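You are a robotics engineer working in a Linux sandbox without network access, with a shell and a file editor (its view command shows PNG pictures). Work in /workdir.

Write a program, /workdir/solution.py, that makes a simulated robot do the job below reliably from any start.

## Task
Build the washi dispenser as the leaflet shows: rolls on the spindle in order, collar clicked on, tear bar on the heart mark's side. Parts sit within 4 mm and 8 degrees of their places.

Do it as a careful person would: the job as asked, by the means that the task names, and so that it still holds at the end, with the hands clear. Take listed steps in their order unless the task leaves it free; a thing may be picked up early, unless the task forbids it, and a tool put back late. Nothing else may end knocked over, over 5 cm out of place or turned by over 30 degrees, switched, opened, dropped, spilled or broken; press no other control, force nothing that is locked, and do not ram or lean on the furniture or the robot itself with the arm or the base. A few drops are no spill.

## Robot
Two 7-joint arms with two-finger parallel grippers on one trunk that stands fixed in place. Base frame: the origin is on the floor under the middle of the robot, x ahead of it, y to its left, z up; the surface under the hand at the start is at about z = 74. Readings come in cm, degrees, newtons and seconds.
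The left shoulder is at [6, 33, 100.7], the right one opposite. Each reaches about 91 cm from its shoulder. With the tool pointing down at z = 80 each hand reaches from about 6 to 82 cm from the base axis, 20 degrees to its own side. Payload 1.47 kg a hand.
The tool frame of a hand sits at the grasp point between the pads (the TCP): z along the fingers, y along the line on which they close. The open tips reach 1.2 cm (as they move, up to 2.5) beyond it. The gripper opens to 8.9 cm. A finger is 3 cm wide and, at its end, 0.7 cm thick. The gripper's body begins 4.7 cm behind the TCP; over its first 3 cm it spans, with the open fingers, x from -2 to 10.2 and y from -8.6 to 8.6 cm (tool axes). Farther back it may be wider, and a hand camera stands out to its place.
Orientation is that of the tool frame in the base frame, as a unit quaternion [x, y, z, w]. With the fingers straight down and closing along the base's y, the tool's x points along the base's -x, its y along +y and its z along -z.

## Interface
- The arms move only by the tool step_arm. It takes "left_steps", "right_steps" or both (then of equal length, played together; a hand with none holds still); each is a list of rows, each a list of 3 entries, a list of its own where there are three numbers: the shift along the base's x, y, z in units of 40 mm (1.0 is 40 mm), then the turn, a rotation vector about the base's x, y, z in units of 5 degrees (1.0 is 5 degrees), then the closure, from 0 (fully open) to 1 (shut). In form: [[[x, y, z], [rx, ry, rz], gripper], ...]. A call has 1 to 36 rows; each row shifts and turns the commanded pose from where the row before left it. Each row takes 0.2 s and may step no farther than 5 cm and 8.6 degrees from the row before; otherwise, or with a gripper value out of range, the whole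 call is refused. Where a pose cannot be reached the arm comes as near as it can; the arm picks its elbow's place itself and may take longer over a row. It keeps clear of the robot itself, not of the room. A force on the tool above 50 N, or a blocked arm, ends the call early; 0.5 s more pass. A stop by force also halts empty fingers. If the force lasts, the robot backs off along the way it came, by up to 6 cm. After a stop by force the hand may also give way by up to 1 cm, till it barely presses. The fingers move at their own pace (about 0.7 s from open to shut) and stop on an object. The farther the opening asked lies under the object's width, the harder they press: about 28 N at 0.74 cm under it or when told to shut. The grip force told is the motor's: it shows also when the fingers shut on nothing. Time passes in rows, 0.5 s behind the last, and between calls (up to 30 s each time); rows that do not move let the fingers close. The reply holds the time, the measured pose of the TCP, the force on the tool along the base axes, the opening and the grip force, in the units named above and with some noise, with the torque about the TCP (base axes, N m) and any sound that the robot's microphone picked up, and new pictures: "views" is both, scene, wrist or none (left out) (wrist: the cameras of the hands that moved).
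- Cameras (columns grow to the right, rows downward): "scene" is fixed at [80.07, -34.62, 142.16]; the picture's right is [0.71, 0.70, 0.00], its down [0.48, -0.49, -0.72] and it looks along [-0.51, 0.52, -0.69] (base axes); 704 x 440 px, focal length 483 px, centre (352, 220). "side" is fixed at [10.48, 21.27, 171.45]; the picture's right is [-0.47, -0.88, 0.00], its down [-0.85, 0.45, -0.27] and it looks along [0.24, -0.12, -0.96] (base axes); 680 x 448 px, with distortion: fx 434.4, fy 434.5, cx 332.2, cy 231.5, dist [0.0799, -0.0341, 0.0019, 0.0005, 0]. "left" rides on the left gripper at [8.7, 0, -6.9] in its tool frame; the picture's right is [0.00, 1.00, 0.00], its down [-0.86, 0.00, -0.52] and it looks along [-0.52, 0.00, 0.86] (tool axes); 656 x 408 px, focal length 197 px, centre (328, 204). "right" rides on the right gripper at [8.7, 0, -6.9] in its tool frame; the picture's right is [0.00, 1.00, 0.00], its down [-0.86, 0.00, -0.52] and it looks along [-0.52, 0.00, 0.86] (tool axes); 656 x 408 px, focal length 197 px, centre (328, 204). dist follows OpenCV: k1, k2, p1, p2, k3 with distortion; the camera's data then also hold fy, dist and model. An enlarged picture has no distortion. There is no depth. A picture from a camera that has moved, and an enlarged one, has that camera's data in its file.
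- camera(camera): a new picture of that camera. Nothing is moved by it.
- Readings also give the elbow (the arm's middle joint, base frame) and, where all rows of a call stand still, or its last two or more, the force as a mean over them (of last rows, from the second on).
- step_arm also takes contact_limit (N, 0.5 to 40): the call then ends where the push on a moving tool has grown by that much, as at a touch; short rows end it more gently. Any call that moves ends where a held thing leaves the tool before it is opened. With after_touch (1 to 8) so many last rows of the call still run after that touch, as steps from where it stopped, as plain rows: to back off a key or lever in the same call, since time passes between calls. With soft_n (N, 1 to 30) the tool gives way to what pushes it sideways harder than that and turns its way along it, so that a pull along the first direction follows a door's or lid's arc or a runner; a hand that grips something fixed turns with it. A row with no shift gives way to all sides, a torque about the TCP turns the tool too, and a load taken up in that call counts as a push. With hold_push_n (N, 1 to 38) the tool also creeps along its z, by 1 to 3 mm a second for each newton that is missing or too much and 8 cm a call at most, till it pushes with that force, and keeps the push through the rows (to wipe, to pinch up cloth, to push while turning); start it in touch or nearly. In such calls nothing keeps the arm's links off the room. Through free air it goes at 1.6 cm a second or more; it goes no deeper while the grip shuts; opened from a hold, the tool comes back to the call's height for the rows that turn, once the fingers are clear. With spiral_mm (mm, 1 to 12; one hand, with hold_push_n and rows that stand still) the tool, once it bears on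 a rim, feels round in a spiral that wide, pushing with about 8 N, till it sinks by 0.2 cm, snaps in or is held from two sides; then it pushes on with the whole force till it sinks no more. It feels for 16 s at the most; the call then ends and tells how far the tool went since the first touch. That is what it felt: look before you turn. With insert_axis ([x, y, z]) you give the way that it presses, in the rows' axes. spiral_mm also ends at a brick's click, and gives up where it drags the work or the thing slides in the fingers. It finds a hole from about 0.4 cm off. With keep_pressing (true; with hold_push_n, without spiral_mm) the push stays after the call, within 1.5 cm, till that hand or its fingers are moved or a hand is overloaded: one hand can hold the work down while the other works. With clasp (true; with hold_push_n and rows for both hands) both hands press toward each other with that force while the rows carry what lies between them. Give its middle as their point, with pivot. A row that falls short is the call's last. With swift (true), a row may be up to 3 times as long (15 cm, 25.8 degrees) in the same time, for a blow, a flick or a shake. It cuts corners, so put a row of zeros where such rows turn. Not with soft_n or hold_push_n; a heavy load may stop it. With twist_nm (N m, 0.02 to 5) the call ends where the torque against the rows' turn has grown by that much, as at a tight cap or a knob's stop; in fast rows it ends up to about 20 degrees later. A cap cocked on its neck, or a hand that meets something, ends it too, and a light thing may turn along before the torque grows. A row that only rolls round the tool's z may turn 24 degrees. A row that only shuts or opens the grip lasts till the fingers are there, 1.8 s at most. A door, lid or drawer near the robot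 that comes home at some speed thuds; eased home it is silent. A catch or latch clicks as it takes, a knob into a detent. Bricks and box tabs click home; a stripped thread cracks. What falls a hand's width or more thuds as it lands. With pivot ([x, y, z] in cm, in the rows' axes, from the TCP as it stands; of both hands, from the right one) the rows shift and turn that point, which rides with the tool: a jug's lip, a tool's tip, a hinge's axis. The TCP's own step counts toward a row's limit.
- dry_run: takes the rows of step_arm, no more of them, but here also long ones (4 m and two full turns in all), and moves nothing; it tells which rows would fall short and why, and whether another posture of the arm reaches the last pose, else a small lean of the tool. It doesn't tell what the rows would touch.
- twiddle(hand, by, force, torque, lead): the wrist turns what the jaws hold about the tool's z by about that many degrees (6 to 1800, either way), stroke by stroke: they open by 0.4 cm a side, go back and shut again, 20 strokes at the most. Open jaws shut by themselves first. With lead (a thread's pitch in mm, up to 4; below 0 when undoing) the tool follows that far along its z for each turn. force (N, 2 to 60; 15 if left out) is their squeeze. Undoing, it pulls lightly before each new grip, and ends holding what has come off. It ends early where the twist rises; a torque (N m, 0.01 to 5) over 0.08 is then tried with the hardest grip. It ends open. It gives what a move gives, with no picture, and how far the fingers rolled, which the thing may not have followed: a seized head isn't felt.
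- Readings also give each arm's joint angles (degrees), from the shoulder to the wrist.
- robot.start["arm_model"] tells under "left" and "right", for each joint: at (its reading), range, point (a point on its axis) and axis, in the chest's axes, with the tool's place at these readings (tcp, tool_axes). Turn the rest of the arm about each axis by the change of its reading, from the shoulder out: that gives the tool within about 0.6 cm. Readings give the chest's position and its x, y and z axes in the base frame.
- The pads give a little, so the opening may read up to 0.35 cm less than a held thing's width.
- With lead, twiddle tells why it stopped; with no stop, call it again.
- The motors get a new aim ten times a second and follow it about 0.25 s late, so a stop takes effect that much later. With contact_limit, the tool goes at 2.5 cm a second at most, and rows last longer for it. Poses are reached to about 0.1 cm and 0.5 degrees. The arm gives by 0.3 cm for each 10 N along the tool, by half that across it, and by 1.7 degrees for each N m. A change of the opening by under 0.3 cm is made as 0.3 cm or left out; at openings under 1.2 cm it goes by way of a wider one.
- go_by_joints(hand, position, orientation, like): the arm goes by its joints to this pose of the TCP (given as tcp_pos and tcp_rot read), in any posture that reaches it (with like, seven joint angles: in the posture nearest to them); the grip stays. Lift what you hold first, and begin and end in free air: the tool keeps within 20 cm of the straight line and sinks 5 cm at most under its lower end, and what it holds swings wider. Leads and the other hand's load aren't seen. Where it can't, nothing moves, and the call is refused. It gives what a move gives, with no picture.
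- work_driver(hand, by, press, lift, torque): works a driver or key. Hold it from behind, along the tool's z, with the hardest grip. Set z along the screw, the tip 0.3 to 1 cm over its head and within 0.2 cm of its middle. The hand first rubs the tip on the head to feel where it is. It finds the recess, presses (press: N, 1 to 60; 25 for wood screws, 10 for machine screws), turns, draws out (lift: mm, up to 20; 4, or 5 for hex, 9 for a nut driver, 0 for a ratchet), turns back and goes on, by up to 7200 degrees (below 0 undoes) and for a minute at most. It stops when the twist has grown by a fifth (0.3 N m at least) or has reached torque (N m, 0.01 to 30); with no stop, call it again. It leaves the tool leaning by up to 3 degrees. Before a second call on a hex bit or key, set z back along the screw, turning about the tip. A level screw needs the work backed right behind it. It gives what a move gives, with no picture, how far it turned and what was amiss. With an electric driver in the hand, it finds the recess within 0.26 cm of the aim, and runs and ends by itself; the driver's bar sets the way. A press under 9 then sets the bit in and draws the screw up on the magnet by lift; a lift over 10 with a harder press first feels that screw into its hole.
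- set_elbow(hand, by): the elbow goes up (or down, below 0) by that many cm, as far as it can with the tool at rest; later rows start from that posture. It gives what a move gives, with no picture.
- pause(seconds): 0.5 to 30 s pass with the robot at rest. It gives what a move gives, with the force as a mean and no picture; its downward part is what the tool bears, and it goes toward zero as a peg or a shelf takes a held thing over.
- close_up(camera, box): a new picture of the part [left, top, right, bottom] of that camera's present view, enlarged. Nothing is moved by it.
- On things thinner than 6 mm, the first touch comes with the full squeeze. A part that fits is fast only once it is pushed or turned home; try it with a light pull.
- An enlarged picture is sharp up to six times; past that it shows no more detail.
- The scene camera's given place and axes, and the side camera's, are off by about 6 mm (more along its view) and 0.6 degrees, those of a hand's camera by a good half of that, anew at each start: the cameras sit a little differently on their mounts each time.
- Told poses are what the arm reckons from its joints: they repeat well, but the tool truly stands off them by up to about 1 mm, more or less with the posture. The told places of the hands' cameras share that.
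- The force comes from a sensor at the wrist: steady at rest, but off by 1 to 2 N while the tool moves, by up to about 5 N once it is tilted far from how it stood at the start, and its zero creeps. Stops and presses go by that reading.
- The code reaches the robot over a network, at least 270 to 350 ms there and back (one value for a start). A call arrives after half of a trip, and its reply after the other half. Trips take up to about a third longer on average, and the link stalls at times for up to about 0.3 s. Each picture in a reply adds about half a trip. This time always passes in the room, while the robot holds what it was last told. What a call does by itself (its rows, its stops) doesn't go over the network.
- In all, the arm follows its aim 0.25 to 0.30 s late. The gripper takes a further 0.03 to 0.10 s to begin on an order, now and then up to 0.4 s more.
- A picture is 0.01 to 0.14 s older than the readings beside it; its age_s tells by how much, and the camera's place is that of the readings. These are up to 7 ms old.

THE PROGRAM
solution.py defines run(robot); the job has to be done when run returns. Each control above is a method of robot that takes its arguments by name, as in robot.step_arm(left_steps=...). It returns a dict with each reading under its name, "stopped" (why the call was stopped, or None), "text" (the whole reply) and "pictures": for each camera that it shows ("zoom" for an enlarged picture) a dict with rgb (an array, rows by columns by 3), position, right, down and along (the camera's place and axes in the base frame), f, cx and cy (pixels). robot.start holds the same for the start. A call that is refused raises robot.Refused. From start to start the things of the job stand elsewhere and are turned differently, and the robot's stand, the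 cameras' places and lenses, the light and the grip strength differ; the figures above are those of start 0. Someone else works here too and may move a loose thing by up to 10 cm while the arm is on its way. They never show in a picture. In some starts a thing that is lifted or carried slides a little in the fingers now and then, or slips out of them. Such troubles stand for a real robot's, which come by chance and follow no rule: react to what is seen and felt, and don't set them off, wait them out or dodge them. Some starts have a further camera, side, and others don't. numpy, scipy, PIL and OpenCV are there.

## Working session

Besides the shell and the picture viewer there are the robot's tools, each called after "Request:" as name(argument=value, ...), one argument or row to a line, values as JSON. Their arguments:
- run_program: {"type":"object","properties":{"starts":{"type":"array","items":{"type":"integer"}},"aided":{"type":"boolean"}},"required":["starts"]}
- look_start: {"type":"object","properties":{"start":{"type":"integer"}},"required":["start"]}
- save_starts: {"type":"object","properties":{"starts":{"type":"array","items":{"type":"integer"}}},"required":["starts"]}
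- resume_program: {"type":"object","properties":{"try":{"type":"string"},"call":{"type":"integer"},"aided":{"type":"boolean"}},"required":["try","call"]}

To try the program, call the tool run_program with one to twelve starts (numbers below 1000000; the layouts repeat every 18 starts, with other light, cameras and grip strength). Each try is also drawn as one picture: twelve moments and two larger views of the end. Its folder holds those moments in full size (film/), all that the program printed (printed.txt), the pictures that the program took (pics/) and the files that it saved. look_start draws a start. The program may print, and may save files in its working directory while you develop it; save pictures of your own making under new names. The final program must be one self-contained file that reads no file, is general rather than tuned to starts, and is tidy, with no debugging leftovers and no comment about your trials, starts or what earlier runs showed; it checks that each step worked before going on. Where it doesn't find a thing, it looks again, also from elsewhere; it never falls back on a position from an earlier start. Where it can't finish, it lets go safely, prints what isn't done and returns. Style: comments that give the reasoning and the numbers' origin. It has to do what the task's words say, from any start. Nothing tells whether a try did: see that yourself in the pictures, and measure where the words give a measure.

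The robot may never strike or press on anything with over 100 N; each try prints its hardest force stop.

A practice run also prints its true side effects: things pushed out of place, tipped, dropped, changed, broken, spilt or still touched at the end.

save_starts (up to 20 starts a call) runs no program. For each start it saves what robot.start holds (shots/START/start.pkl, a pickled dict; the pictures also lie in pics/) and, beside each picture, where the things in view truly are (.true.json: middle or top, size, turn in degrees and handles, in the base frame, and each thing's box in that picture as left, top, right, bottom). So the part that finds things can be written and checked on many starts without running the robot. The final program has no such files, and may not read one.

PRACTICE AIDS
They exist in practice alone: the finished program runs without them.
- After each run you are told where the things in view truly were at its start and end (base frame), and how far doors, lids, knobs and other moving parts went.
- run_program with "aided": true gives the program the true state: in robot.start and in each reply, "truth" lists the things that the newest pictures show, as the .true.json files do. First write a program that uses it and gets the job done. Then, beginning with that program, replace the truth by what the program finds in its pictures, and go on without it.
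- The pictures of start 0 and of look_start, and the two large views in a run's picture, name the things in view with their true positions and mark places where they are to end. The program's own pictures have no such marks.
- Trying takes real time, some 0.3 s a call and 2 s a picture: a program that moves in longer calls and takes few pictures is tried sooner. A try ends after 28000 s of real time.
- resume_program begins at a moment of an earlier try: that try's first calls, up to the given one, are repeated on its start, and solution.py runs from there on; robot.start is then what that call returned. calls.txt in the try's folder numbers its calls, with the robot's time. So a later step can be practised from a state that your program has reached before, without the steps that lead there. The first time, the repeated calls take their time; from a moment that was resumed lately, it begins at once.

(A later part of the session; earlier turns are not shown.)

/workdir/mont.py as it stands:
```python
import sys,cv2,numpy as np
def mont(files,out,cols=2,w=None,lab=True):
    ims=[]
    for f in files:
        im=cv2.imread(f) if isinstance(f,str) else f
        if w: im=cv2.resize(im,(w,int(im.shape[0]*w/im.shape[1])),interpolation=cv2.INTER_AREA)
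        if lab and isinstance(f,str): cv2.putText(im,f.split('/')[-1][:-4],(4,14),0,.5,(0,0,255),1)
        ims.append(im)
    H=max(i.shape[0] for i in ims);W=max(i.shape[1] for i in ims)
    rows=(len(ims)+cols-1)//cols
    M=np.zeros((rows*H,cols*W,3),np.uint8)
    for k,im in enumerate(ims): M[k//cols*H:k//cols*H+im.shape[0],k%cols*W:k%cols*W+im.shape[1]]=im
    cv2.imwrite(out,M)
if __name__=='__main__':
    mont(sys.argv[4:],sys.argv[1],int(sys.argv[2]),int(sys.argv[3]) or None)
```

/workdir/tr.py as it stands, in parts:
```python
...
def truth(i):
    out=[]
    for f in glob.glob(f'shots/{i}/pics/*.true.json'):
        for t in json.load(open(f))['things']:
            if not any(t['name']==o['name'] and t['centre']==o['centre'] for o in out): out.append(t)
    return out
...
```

```bash
cd /workdir && cat dev/tail.py dev/env.py dev/rec.py dev/fake.py dev/t11.py dev/t20.py dev/t23.py dev/t24.py dev/lg.sh dev/ctx.sh tr.py; ls runs | tail -30; df -h . | tail -1
```

```text
# ---- dev only
import pickle,time,os,re,traceback
np.set_printoptions(precision=2,suppress=True,linewidth=200)
_L=open('log.txt','w'); _N=[0]; _T=[0]; _t0=time.time(); _REC=[]
def log(*a): print(f'[{_T[0]:.0f}s #{_N[0]}]',*a,file=_L,flush=True)
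class Proxy:
    def __init__(s,r): s._r=r; s.start=r.start; s.Refused=r.Refused
    def __getattr__(s,n):
        f=getattr(s._r,n)
        def g(**k):
            _N[0]+=1; r=f(**k); _T[0]=r.get('time',_T[0])
            t=r['text']
            if n in('step_arm','go_by_joints','pause'):
                x=[l for l in t.split('\n') if not re.match(r'(time|left_|right_|chest|left joints|right joints|stopped in row \d+ \(\w+ hand\): the force on the tool changed)',l) and l.strip()]
                if x: log('  TEXT',n,x)
            if n=='close_up': s.last=r['pictures']['zoom']
            return r
        return g
def _overlay(view,items,others=(),text=''):
    im=np.uint8(view.rgb[:,:,::-1]).copy()
    for sh,T in items:
        for u in view.trace(sh,T,[o for o in others if o[0] is not sh]+[o for o in items if o[0] is not sh])[1]: cv2.circle(im,tuple(int(a) for a in np.round(u*8)),6,(0,255,0),-1,shift=3)
    cv2.putText(im,text,(4,400),0,.55,(0,0,255),2)
    return im
def wrap(cls,name):
    def deco(f):
        old=getattr(cls,name); setattr(cls,name,lambda s,*a,**k:f(old,s,*a,**k))
    return deco
@wrap(Arm,'line')
def _(old,s,T,*a,**k):
    r=old(s,T,*a,**k); log('  line',s.side,T[:3,3],'err',s.tool[:3,3]-T[:3,3],rotvec(s.tool[:3,:3]@T[:3,:3].T),'F',s.reply[s.side+'_ft_force'],'w',s.width,str(s.reply['stopped'] or '')[:18]); return r
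@wrap(Arm,'swing_to')
def _(old,s,q,*a,**k):
    r=old(s,q,*a,**k); log('  swing',s.side,s.tool[:3,3],np.degrees(s.joints).round(),'dq',np.degrees(np.abs(s.joints-q).max()).round(1)); return r
@wrap(Arm,'open_to')
def _(old,s,w):
    r=old(s,w); log('  open',s.side,round(w,2),'->',s.width,s.reply[s.side+'_gripper_force'],'F',s.reply[s.side+'_ft_force']); return r
_V=[]
@wrap(Workplace,'look')
def _(old,s,arm,*a,**k):
    v=old(s,arm,*a,**k); v.n=_N[0]; v.rec=dict(pic={**s.robot.last,'rgb':cv2.imencode('.jpg',s.robot.last['rgb'],[1,97])[1]},side=arm.side,mount=arm.mount,tools={x.side:(x.tool,x.width) for x in s.arms}); _V.append(v); del _V[:-3]; return v
@wrap(Survey,'examine')
def _(old,s,arm,part,guess,*a,**k):
    f,v=old(s,arm,part,guess,*a,**k)
    log('examine',part.name,round(f.score,2),f.count,f.pose[:3,3],f.pose[:3,2],'d',np.array(apart(f.pose,guess)))
    cv2.imwrite(f'o{v.n:03d}_{part.name.split()[0]}.jpg',_overlay(v,[(part.shape,f.pose)],s.screens_of(part),f'{v.n} {part.name} {f.score:.2f}'))
    _REC.append(dict(what='examine',name=part.name,n=v.n,view=v.rec,pose=f.pose,guess=guess,score=f.score))
    return f,v
@wrap(Job,'sight')
def _(old,s,joint,V,*x):
    p0,h0=joint.part.pose,joint.host.pose; held=[a.side for a in s.arms if a.load is joint.part]
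    a,b=old(s,joint,V,*x)
    g=joint.part.kind.nearest(a.pose,b.pose@joint.place)
    log('sight' if held else 'CONFIRM',joint.part.name,len(V),round(a.score,2),a.count,a.change,'| host',round(b.score,2),b.count,b.change,'| obs',[(v.pose-v.told@v.rec['mount'])[:3,3] for v in V][1:],'' if held else ('ERR',(a.pose-g)[:3,3],round(apart(a.pose,g)[1],1)))
    for v in V: cv2.imwrite(f'o{v.n:03d}_{"sight" if held else "conf"}.jpg',_overlay(v,[(a.shape,a.pose),(joint.host.shape,b.pose)],s.screens_of(joint.host,joint.part),f'{v.n} {joint.part.name} {a.score:.2f} {b.score:.2f}'))
    _REC.append(dict(what='sight',held=held,name=joint.part.name,hostname=joint.host.name,n=V[0].n,views=[v.rec for v in V],pose=a.pose,host=b.pose,guess=p0,hostguess=h0,place=joint.place,score=(a.score,b.score)))
    return a,b
@wrap(Planner,'plan_pick')
def _(old,s,joint,*a,**k):
    t=time.time(); r=old(s,joint,*a,**k); g=r[2]
    log('PLAN',joint.part.name,r[0].side,np.degrees(r[1]).round(),'w',g.width,'G',g.tool[:3,3],g.tool[:3,2],'open',r[4],f'{time.time()-t:.1f}s'); return r
@wrap(Job,'lower')
def _(old,s,arm,joint,goal,height):
    r=old(s,arm,joint,goal,height); log('LOWER',joint.part.name,r,'height',height,'off',arm.tool[:3,3]-goal[:3,3]); return r
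@wrap(Survey,'calibrate')
def _(old,s,arm):
    r=old(s,arm); log('CAL',arm.side,arm.mount[:3,3],rotvec(arm.mount),s.base.pose[:3,3]); return r
_rc=roll_colour
def roll_colour(view,T):
    k=_rc(view,T)
    face = np.sign(T[:3, 2] @ (view.eye - T[:3, 3])) * ROLL_H / 2; t = np.linspace(0, 2 * np.pi, 60)
    core, tape = (carry(T, np.c_[r * np.cos(t), r * np.sin(t), face + 0 * t]) for r in (1.625, 1.9))
    log('colour',list(ROLL_COLOURS)[k],np.median(view.colours(tape)/(view.colours(core)+1),axis=0),np.median(view.colours(core),axis=0)); return k
@wrap(Job,'insist')
def _(old,s,action):
    log('STEP',action.args[0].part.name if hasattr(action,'args') else action.__name__); return old(s,action)
@wrap(Arm,'rows')
def _(old,s,rows,**k):
    r=old(s,rows,**k)
    if 'hold_push_n' in k: log('  push',k,s.tool[:3,3],s.reply[s.side+'_ft_force'])
    return r
_ti=Trouble.__init__
def _init(s,*a): log('TROUBLE',*a); _ti(s,*a)
Trouble.__init__=_init
_run=run
def run(robot):
    try: _run(Proxy(robot))
    except Exception: log(traceback.format_exc()); print(traceback.format_exc()[-500:])
    finally:
        pickle.dump(_REC,open('rec.pkl','wb')); log('END real',round(time.time()-_t0))
import sys,glob,pickle,json,time; sys.path.insert(0,'/workdir')
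for _f in sorted(glob.glob('/workdir/src/*.py')): exec(compile(open(_f).read(),_f,'exec'))
from mont import mont
np.set_printoptions(precision=2,suppress=True,linewidth=160)
def overlay(view,items,others=(),text=''):
    im=np.uint8(view.rgb[:,:,::-1]).copy()
    for sh,T in items:
        for u in view.trace(sh,T,[o for o in others if o[0] is not sh])[1]: cv2.circle(im,tuple(int(a) for a in np.round(u*8)),7,(0,255,0),-1,shift=3)
    cv2.putText(im,text,(4,400),0,.55,(0,0,255),2)
    return im
exec(open('/workdir/dev/env.py').read())
def load(pat):
    out=[]
    for f in sorted(glob.glob(f'/workdir/runs/{pat}/rec.pkl')):
        for r in pickle.load(open(f,'rb')): r['run']=f.split('/')[-2]; out.append(r)
    return out
def mkview(v):
    p=dict(v['pic']); p['rgb']=cv2.imdecode(p['rgb'],1) if p['rgb'].ndim<3 else p['rgb']
    o='left' if v['side']=='right' else 'right'
    return View(p,v['mount'],hand_at(*v['tools'][v['side']])[:2]+hand_at(*v['tools'][o]))
def zooms(run):
    calls=[int(l.split()[0]) for l in open(f'/workdir/runs/{run}/calls.txt') if 'close_up' in l]
    return dict(zip(calls,sorted(glob.glob(f'/workdir/runs/{run}/pics/*_zoom.png'),key=lambda f:int(f.split('/')[-1].split('_')[0]))))
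# kinematic stand-in for the robot, to check planning offline
class Fake:
    class Refused(Exception): pass
    def __init__(s,i):
        s.start=pickle.load(open(f'/workdir/shots/{i}/start.pkl','rb')); s.r=dict(s.start)
        s.k={h:Kinematics(s.start['arm_model'][h],pose(s.start['chest position'])) for h in('left','right')}; s.n=0
    def set(s,h,q):
        T=s.k[h].forward(q)[0]; s.r=dict(s.r)
        s.r[h+'_joint angles']=list(np.degrees(q)); s.r[h+'_tcp_pos']=T[:3,3]; s.r[h+'_tcp_rot']=Rotation.from_matrix(T[:3,:3]).as_quat(); s.r['stopped']=None
        return s.r
    def go_by_joints(s,hand,position,orientation,like):
        s.n+=1
        if VERB: print('   go',hand,np.array(position),np.round(like))
        return s.set(hand,np.radians(like))
VERB=True
# offline planning check with true poses
exec(open('/workdir/dev/env.py').read()); exec(open('/workdir/dev/fake.py').read()); VERB=False
from tr import truth
def setup(i,sg=1):
    j=Job(Fake(i)); j.find_board(); tr=truth(i)
    b=[t for t in tr if t['name']=='dispenser kit board'][0]['centre']
    j.set_board(pose([b[0],b[1],75])); j.base.pose=pose([b[0]-5,b[1],77])
    for p in j.cheeks+[j.bar]: p.pose=p.places[0]
    def disc_pose(t):
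        c=np.array(t['centre']); R=np.eye(3)
        if t['tilt']>8:
            d=c[:2]-b[:2]; out=np.r_[np.sign(d)*(np.abs(d)>[14.9,27.9]),0]
            R=turn(t['tilt']*unit(np.cross(Z,out)))
        else: c[2]=round(c[2]-t['size'][2]/2)+t['size'][2]/2
        return pose(c,R)
    for p,t in zip(j.rolls,[t for t in tr if t['name']=='washi roll']): p.pose=disc_pose(t)
    j.collar.pose=disc_pose([t for t in tr if t['name']=='spindle collar'][0])
    t=[t for t in tr if t['name']=='roll spindle'][0]
    j.spindle.pose=pose(t['centre'],turn((t['yaw']+90*sg)*Z)@turn(t['tilt']*Y)) if SIGN else None
    for a in j.arms: a.read(j.robot.set(a.side,a.rest)); a.aim=a.tool
    j.find_heart=lambda:None
    return j
SIGN=1
if __name__=='__main__':
  for i in map(int,sys.argv[1:]):
    j=setup(i); print('==',i,j.spindle.pose[:3,3],j.spindle.pose[:3,2])
    for name,act in j.steps():
        if 'click' in name: j.spindle.kind,j.spindle.shape=LOADEDS,LOADED
        if not hasattr(act,'args'): continue
        joint=act.args[0]; p=joint.part
        if p.pose is None: print('  no',p.name); continue
        t=time.time()
        try:
            arm,q,g,S,op=j.plan_pick(joint); p.pose=p.pose@S; T=p.pose@g.tool
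            j.travel(arm,q); arm.width=g.width; 
            q1=arm.kin.solve(shifted(T,6.5*Z),q,0)[0]; arm.read(j.robot.set(arm.side,q1)); arm.width=g.width
            arm.ask(g.width-g.squeeze); arm.take(p,inv(g.tool)); j.robot.r[arm.side+'_gripper_width']=g.width
            c,q2,T2,h=j.plan_place(arm,joint,arm.hold,arm.width); j.travel(arm,q2)
            ob=j.post_observer(arm,joint,(arm.tool,T2,backed(T2,5)))
            e=carry(ob[0].tool,CAMERA_AT)-joint.pose[:3,3] if ob else None
            print(f'  {p.name:12s}',arm.side[0],'w',g.width,'pitch',round(angle(g.tool[:3,2],-Z)),'tilt',round(angle(T[:3,2],-Z)),round(angle(T2[:3,2],-Z)),'op',round(op-g.width,1),'h',round(h,1),'cost',round(c,1),'az',round(heading(carry(arm.tool,CAMERA_AT)-joint.pose[:3,3])),(round(heading(e)),round(90-angle(e,Z))) if ob else 'NO OBS',f'{time.time()-t:.1f}s')
            arm.load=None; j.robot.r[arm.side+'_gripper_width']=8.87; arm.width=8.87
        except Trouble as x:
            print('  TROUBLE',p.name,x)
            for a in j.arms: a.load=None; j.robot.r[a.side+'_gripper_width']=8.87; a.read(j.robot.set(a.side,a.rest))
        p.pose=joint.pose
        if joint.host is not j.stand: joint.host.shape=joint.host.shape.joined(p.shape,joint.place); p.pose=None
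__name__='x'; exec(open('/workdir/dev/t11.py').read())
for i in range(18):
  for sg in(1,-1):
    j=setup(i,sg); joint=j.steps()[1][1].args[0]; t=time.time()
    try:
        arm,q,g,S,op=j.plan_pick(joint); T=j.spindle.pose@S@g.tool
        print(i,sg,arm.side[0],g.width,round(angle(g.tool[:3,2],-Z)),'tilt',round(angle(T[:3,2],-Z)),round(gap(hand_at(T,op),j.scenery(j.spindle)),2),f'{time.time()-t:.0f}s',end=' | ')
    except Trouble as x: print(i,sg,x,end=' | ')
  print(flush=True)
# rank of the true spindle among the proposals, on recorded tiles
__name__='x'; exec(open('/workdir/dev/t11.py').read()); exec(open('/workdir/dev/rec.py').read().split('\n',1)[1])
import os
def tiles_of(run):
    R=load(run); z=zooms(run); ex={r['n']:r for r in R if r['what']=='examine'}
    out=[]; ks=sorted(z); i=0
    while i<len(ks)-4 and len(out)<3:
        k=ks[i]
        if all(k+d in z and k+d not in ex for d in range(4)) and k+4 in ex and k>30-8:
            v=ex[k+4]['view']; T=[]
            for d in range(4):
                p=json.load(open(z[k+d][:-4]+'.json')); p['rgb']=cv2.imread(z[k+d])[:,:,::-1]
                T.append(mkview({**v,'pic':p}))
            out.append(T); i+=4
        else: i+=1
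    return out
def bench(runs,part='spindle',show=False):
  for run in runs:
    i=int(run.split('start')[1])%18; j=setup(i); true=j.spindle.pose[:3,3]; j.spindle.pose=None; o=[]
    for T in tiles_of(run)[:2]:
        c=T[0].eye+T[0].pose[:3,2]*0; 
        centre=min((carry(j.board.pose,(*l,0)) for l in LOOKOUTS),key=lambda c:np.linalg.norm((c-T[0].eye)[:2]))
        spots=[centre+(x,y,0) for x in(-12,12) for y in(-16,16)]
        t=time.time(); found=j.proposals(SPINDLES,list(zip(T,spots)))
        k=[n for n,(s,G) in enumerate(found) if np.linalg.norm((G[:3,3]-true)[:2])<1.8]
        o.append((k[0],round(float(found[k[0]][0]),2),round(float(max(s for n,(s,G) in enumerate(found) if np.linalg.norm((G[:3,3]-true)[:2])>5)),2)) if k else None)
    print(run[-3:],i,o,f'{time.time()-t:.0f}s',flush=True)
exec(open('/workdir/dev/t23.py').read())
runs=sorted(os.path.basename(f) for f in glob.glob('runs/01[34]_*'))
bench(runs[int(sys.argv[1])::2])
#!/bin/bash
# lg.sh run pattern
grep -E "$2" runs/$1/log.txt | sed -E -e 's/array\(//g' -e 's/ +/ /g' -e 's/\[ /[/g' -e 's/ \]/]/g' -e 's/([^0-9])0\.([0-9])/\1.\2/g' | cut -c1-${3:-210}
#!/bin/bash
# ctx.sh run pattern before after [width]
grep -v "TEXT [a-z_]* \['stops so far[^']*'\]$" runs/$1/log.txt | grep -m1 -B$3 -A$4 -E "$2" | sed -E -e 's/array\(//g' -e 's/ +/ /g' -e 's/\[ /[/g' -e 's/ \]/]/g' -e 's/([^0-9])0\.([0-9])/\1.\2/g' -e "s/'stops so far[^']*',? ?//" | cut -c1-${5:-220}
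import json,glob
def truth(i):
    out=[]
    for f in glob.glob(f'shots/{i}/pics/*.true.json'):
        for t in json.load(open(f))['things']:
            if not any(t['name']==o['name'] and t['centre']==o['centre'] for o in out): out.append(t)
    return out
if __name__=='__main__':
  for i in range(18):
    print('==',i)
    for t in sorted(truth(i),key=lambda t:t['name']):
        if any(k in t['name'] for k in('dispenser','washi','spindle','tear')):
            print('  ',t['name'][-9:],t['centre'],t.get('size'),t.get('yaw'),t.get('tilt') or '')
008_start18
008_start38
008_start57
008_start78
008_start98
009_start13
010_start13
011_start13
012_start13
013_start13
013_start200
013_start201
013_start202
013_start203
013_start204
014_start216
014_start217
014_start220
014_start223
014_start224
014_start225
014_start226
014_start227
014_start228
014_start230
014_start231
014_start232
015_start227
016_start225
017_start224
/dev/vda        252G  2.9G   79G   4% /
```

```bash
cd /workdir && ls shots/8/pics; python3 tr.py | sed -n '/== 8/,/== 9/p'; python3 - <<'E'
from tr import truth
for i in (0,8,11):
    print(i)
    for t in truth(i):
        if not any(k in t['name'] for k in('washi','tear','cheek')): print('  ',t)
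E
python3 mont.py v/l8.png 2 1400 shots/8/pics/*scene.png shots/8/pics/*right.png shots/8/pics/*left.png
```

```text
000_left.json
000_left.png
000_left.true.json
000_right.json
000_right.png
000_right.true.json
000_scene.json
000_scene.png
000_scene.true.json
000_side.json
000_side.png
000_side.true.json
== 8
   nser base [34.2, 7.0, 76.0] [14.4, 10.4, 2.0] -90.0 
   ser cheek [30.2, 26.4, 78.7] [8.6, 0.6, 6.7] -90.0 
   ser cheek [36.2, 26.4, 78.7] [8.6, 0.6, 6.7] -90.0 
   kit board [39.2, 7.0, 75.4] [56.0, 30.0, 2.8] -90.0 
   r leaflet [73.4, 6.7, 87.3] [42.0, 19.3, 26.5] -80.0 
   l spindle [58.8, 26.8, 75.6] [3.8, 3.8, 13.0] 8.0 93
   le collar [48.8, -4.9, 75.6] [3.8, 3.8, 1.2] 110.0 
   tear bar [45.7, 26.0, 76.5] [12.8, 0.3, 2.2] -90.0 
   ashi roll [37.0, -14.6, 75.8] [4.2, 4.2, 1.5] 60.0 
   ashi roll [52.4, -14.5, 75.8] [4.2, 4.2, 1.5] 177.0 
   ashi roll [27.0, -18.7, 75.8] [4.2, 4.2, 1.5] 120.0 
   ashi roll [30.7, -4.6, 75.8] [4.2, 4.2, 1.5] 152.0 
   ashi roll [48.4, 6.7, 75.8] [4.2, 4.2, 1.5] 15.0 
== 9
0
   {'name': 'roll spindle', 'centre': [47.1, 18.9, 76.7], 'size': [3.8, 3.8, 13.0], 'yaw': -54.0, 'tilt': 93, 'foot_top_z': [74.5, 78.9], 'box': [245, 184, 296, 214]}
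   {'name': 'spindle collar', 'centre': [53.6, 0.7, 75.6], 'size': [3.8, 3.8, 1.2], 'yaw': 45.0, 'tilt': 0, 'foot_top_z': [75.0, 76.2], 'box': [319, 139, 335, 155]}
   {'name': 'yellow t-shirt', 'centre': [61.4, 53.3, 77.7], 'corners': [[51.6, 53.0, 74.8], [64.0, 44.0, 74.7], [68.8, 56.0, 81.0], [62.6, 62.1, 75.4]], 'top_z': 84.4, 'own_corners': [[62.8, 48.4, 74.5], [56.8, 50.2, 74.6], [52.7, 53.1, 74.5], [62.7, 56.8, 74.6]], 'lies_open': 0.18, 'neck': [56.8, 51.5, 79.1], 'box': [61, 186, 146, 254]}
   {'name': 't-shirt basket', 'centre': [60.2, 53.0, 77.2], 'size': [25.0, 19.0, 6.5], 'yaw': 0.0, 'tilt': 0, 'foot_top_z': [74.0, 80.5], 'box': [43, 182, 170, 286]}
   {'name': 'dispenser base', 'centre': [34.2, 12.0, 76.0], 'size': [14.4, 10.4, 2.0], 'yaw': -90.0, 'tilt': 0, 'foot_top_z': [75.0, 77.0], 'box': [284, 201, 361, 270]}
   {'name': 'dispenser kit board', 'centre': [39.2, 12.0, 75.4], 'size': [56.0, 30.0, 2.8], 'yaw': -90.0, 'tilt': 0, 'foot_top_z': [74.0, 76.8], 'box': [175, 117, 450, 336]}
   {'name': 'dispenser leaflet', 'centre': [71.3, 11.1, 87.3], 'size': [42.0, 19.3, 26.5], 'yaw': -86.0, 'tilt': 0, 'foot_top_z': [74.0, 100.5], 'box': [120, -4, 349, 181]}
   {'name': 'folded teal t-shirt', 'centre': [58.2, -28.4, 77.0], 'size': [18.0, 19.9, 2.0], 'yaw': -89.0, 'tilt': 0, 'foot_top_z': [76.0, 78.1], 'box': [378, 42, 469, 121]}
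8
   {'name': 'roll spindle', 'centre': [58.8, 26.8, 75.6], 'size': [3.8, 3.8, 13.0], 'yaw': 8.0, 'tilt': 93, 'foot_top_z': [73.2, 78.1], 'box': [153, 355, 184, 430]}
   {'name': 'spindle collar', 'centre': [48.8, -4.9, 75.6], 'size': [3.8, 3.8, 1.2], 'yaw': 110.0, 'tilt': 0, 'foot_top_z': [75.0, 76.2], 'box': [246, 259, 269, 272]}
   {'name': 'yellow t-shirt', 'centre': [61.3, 48.3, 77.7], 'corners': [[51.6, 48.1, 74.8], [64.0, 39.0, 74.7], [68.8, 51.0, 81.0], [62.6, 57.1, 75.4]], 'top_z': 84.4, 'own_corners': [[62.8, 43.5, 74.5], [56.8, 45.2, 74.6], [52.6, 48.1, 74.5], [62.6, 51.8, 74.6]], 'lies_open': 0.18, 'neck': [56.8, 46.5, 79.1], 'box': [81, 456, 148, 466]}
   {'name': 't-shirt basket', 'centre': [60.2, 48.0, 77.2], 'size': [25.0, 19.0, 6.5], 'yaw': 0.0, 'tilt': 0, 'foot_top_z': [74.0, 80.5], 'box': [-16, 425, 257, 468]}
   {'name': 'dispenser base', 'centre': [34.2, 7.0, 76.0], 'size': [14.4, 10.4, 2.0], 'yaw': -90.0, 'tilt': 0, 'foot_top_z': [75.0, 77.0], 'box': [313, 268, 391, 329]}
   {'name': 'dispenser kit board', 'centre': [39.2, 7.0, 75.4], 'size': [56.0, 30.0, 2.8], 'yaw': -90.0, 'tilt': 0, 'foot_top_z': [74.0, 76.8], 'box': [202, 227, 465, 446]}
   {'name': 'dispenser leaflet', 'centre': [73.4, 6.7, 87.3], 'size': [42.0, 19.3, 26.5], 'yaw': -80.0, 'tilt': 0, 'foot_top_z': [74.0, 100.5], 'box': [-25, 115, 157, 431]}
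   {'name': 'folded teal t-shirt', 'centre': [58.2, -33.4, 77.0], 'size': [18.0, 19.9, 2.0], 'yaw': -89.0, 'tilt': 0, 'foot_top_z': [76.0, 78.1], 'box': [166, 181, 262, 218]}
11
   {'name': 'roll spindle', 'centre': [45.3, 20.2, 76.7], 'size': [3.8, 3.8, 13.0], 'yaw': 87.0, 'tilt': 93, 'foot_top_z': [74.5, 78.9], 'box': [246, 315, 321, 357]}
   {'name': 'spindle collar', 'centre': [25.8, 10.4, 75.6], 'size': [3.8, 3.8, 1.2], 'yaw': 3.0, 'tilt': 0, 'foot_top_z': [75.0, 76.2], 'box': [431, 340, 461, 363]}
   {'name': 'dispenser base', 'centre': [34.2, 12.0, 76.0], 'size': [14.4, 10.4, 2.0], 'yaw': -90.0, 'tilt': 0, 'foot_top_z': [75.0, 77.0], 'box': [322, 301, 443, 376]}
   {'name': 'dispenser kit board', 'centre': [39.2, 12.0, 75.4], 'size': [56.0, 30.0, 2.8], 'yaw': -90.0, 'tilt': 0, 'foot_top_z': [74.0, 76.8], 'box': [114, 256, 511, 466]}
   {'name': 'folded teal t-shirt', 'centre': [58.2, -28.4, 77.0], 'size': [18.0, 19.9, 2.0], 'yaw': -89.0, 'tilt': 0, 'foot_top_z': [76.0, 78.1], 'box': [332, 211, 437, 246]}
   {'name': 'folded teal t-shirt', 'centre': [58.8, -27.8, 75.0], 'size': [18.0, 19.9, 2.0], 'yaw': -91.0, 'tilt': 0, 'foot_top_z': [73.7, 76.2], 'box': [328, 231, 433, 256]}
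   {'name': 'dispenser leaflet', 'centre': [71.1, 12.1, 87.3], 'size': [42.0, 19.3, 26.5], 'yaw': -83.0, 'tilt': 0, 'foot_top_z': [74.0, 100.5], 'box': [37, 113, 306, 359]}
```

View /workdir/v/l8.png

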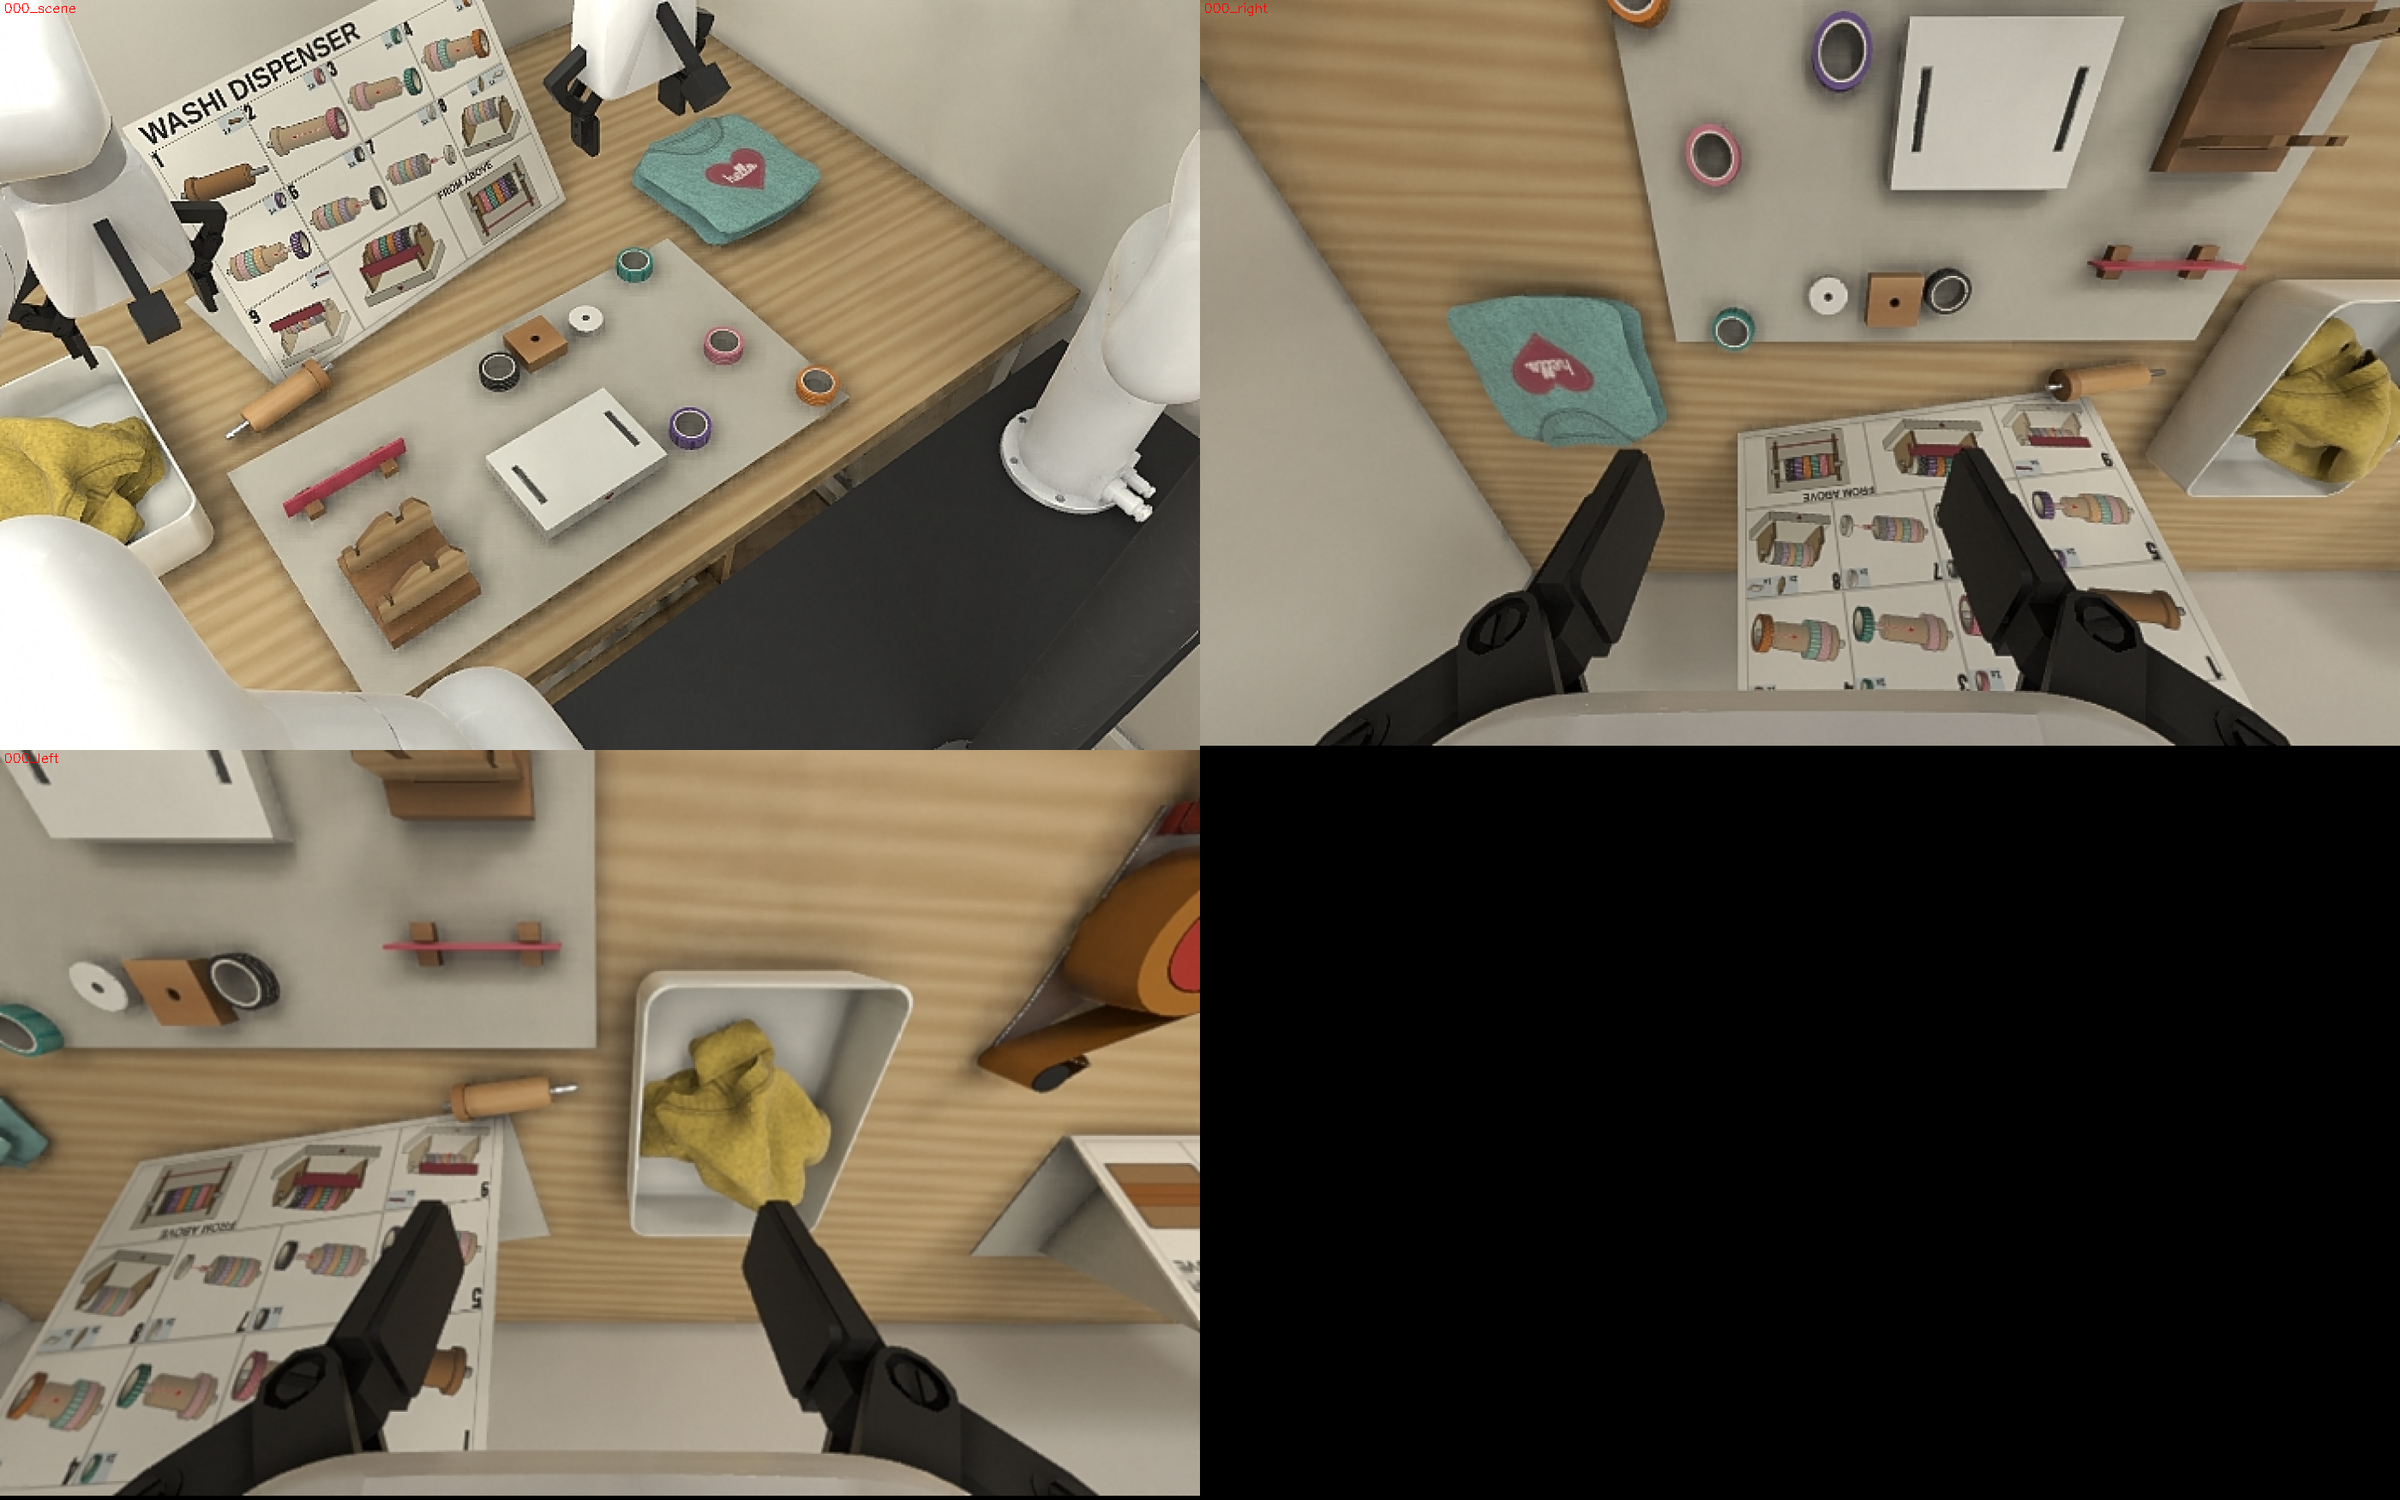

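```bash
cd /workdir && cat mont.py; ls runs/014_start224/pics | head -50; ls runs/014_start224 | grep -v "^o" 
```

```text
import sys,cv2,numpy as np
def mont(files,out,cols=2,w=None,lab=True):
    ims=[]
    for f in files:
        im=cv2.imread(f) if isinstance(f,str) else f
        if w: im=cv2.resize(im,(w,int(im.shape[0]*w/im.shape[1])),interpolation=cv2.INTER_AREA)
        if lab and isinstance(f,str): cv2.putText(im,f.split('/')[-1][:-4],(4,14),0,.5,(0,0,255),1)
        ims.append(im)
    H=max(i.shape[0] for i in ims);W=max(i.shape[1] for i in ims)
    rows=(len(ims)+cols-1)//cols
    M=np.zeros((rows*H,cols*W,3),np.uint8)
    for k,im in enumerate(ims): M[k//cols*H:k//cols*H+im.shape[0],k%cols*W:k%cols*W+im.shape[1]]=im
    cv2.imwrite(out,M)
if __name__=='__main__':
    mont(sys.argv[4:],sys.argv[1],int(sys.argv[2]),int(sys.argv[3]) or None)
000_left.json
000_left.png
000_right.json
000_right.png
000_scene.json
000_scene.png
000_side.json
000_side.png
005_zoom.json
005_zoom.png
007_zoom.json
007_zoom.png
008_zoom.json
008_zoom.png
009_zoom.json
009_zoom.png
010_zoom.json
010_zoom.png
011_zoom.json
011_zoom.png
012_zoom.json
012_zoom.png
013_zoom.json
013_zoom.png
015_zoom.json
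015_zoom.png
016_zoom.json
016_zoom.png
017_zoom.json
017_zoom.png
018_zoom.json
018_zoom.png
019_zoom.json
019_zoom.png
020_zoom.json
020_zoom.png
021_zoom.json
021_zoom.png
023_zoom.json
023_zoom.png
024_zoom.json
024_zoom.png
026_zoom.json
026_zoom.png
029_zoom.json
029_zoom.png
031_zoom.json
031_zoom.png
034_zoom.json
034_zoom.png
calls.txt
film
film.png
log.txt
pics
printed.txt
rec.pkl
solution.py
```

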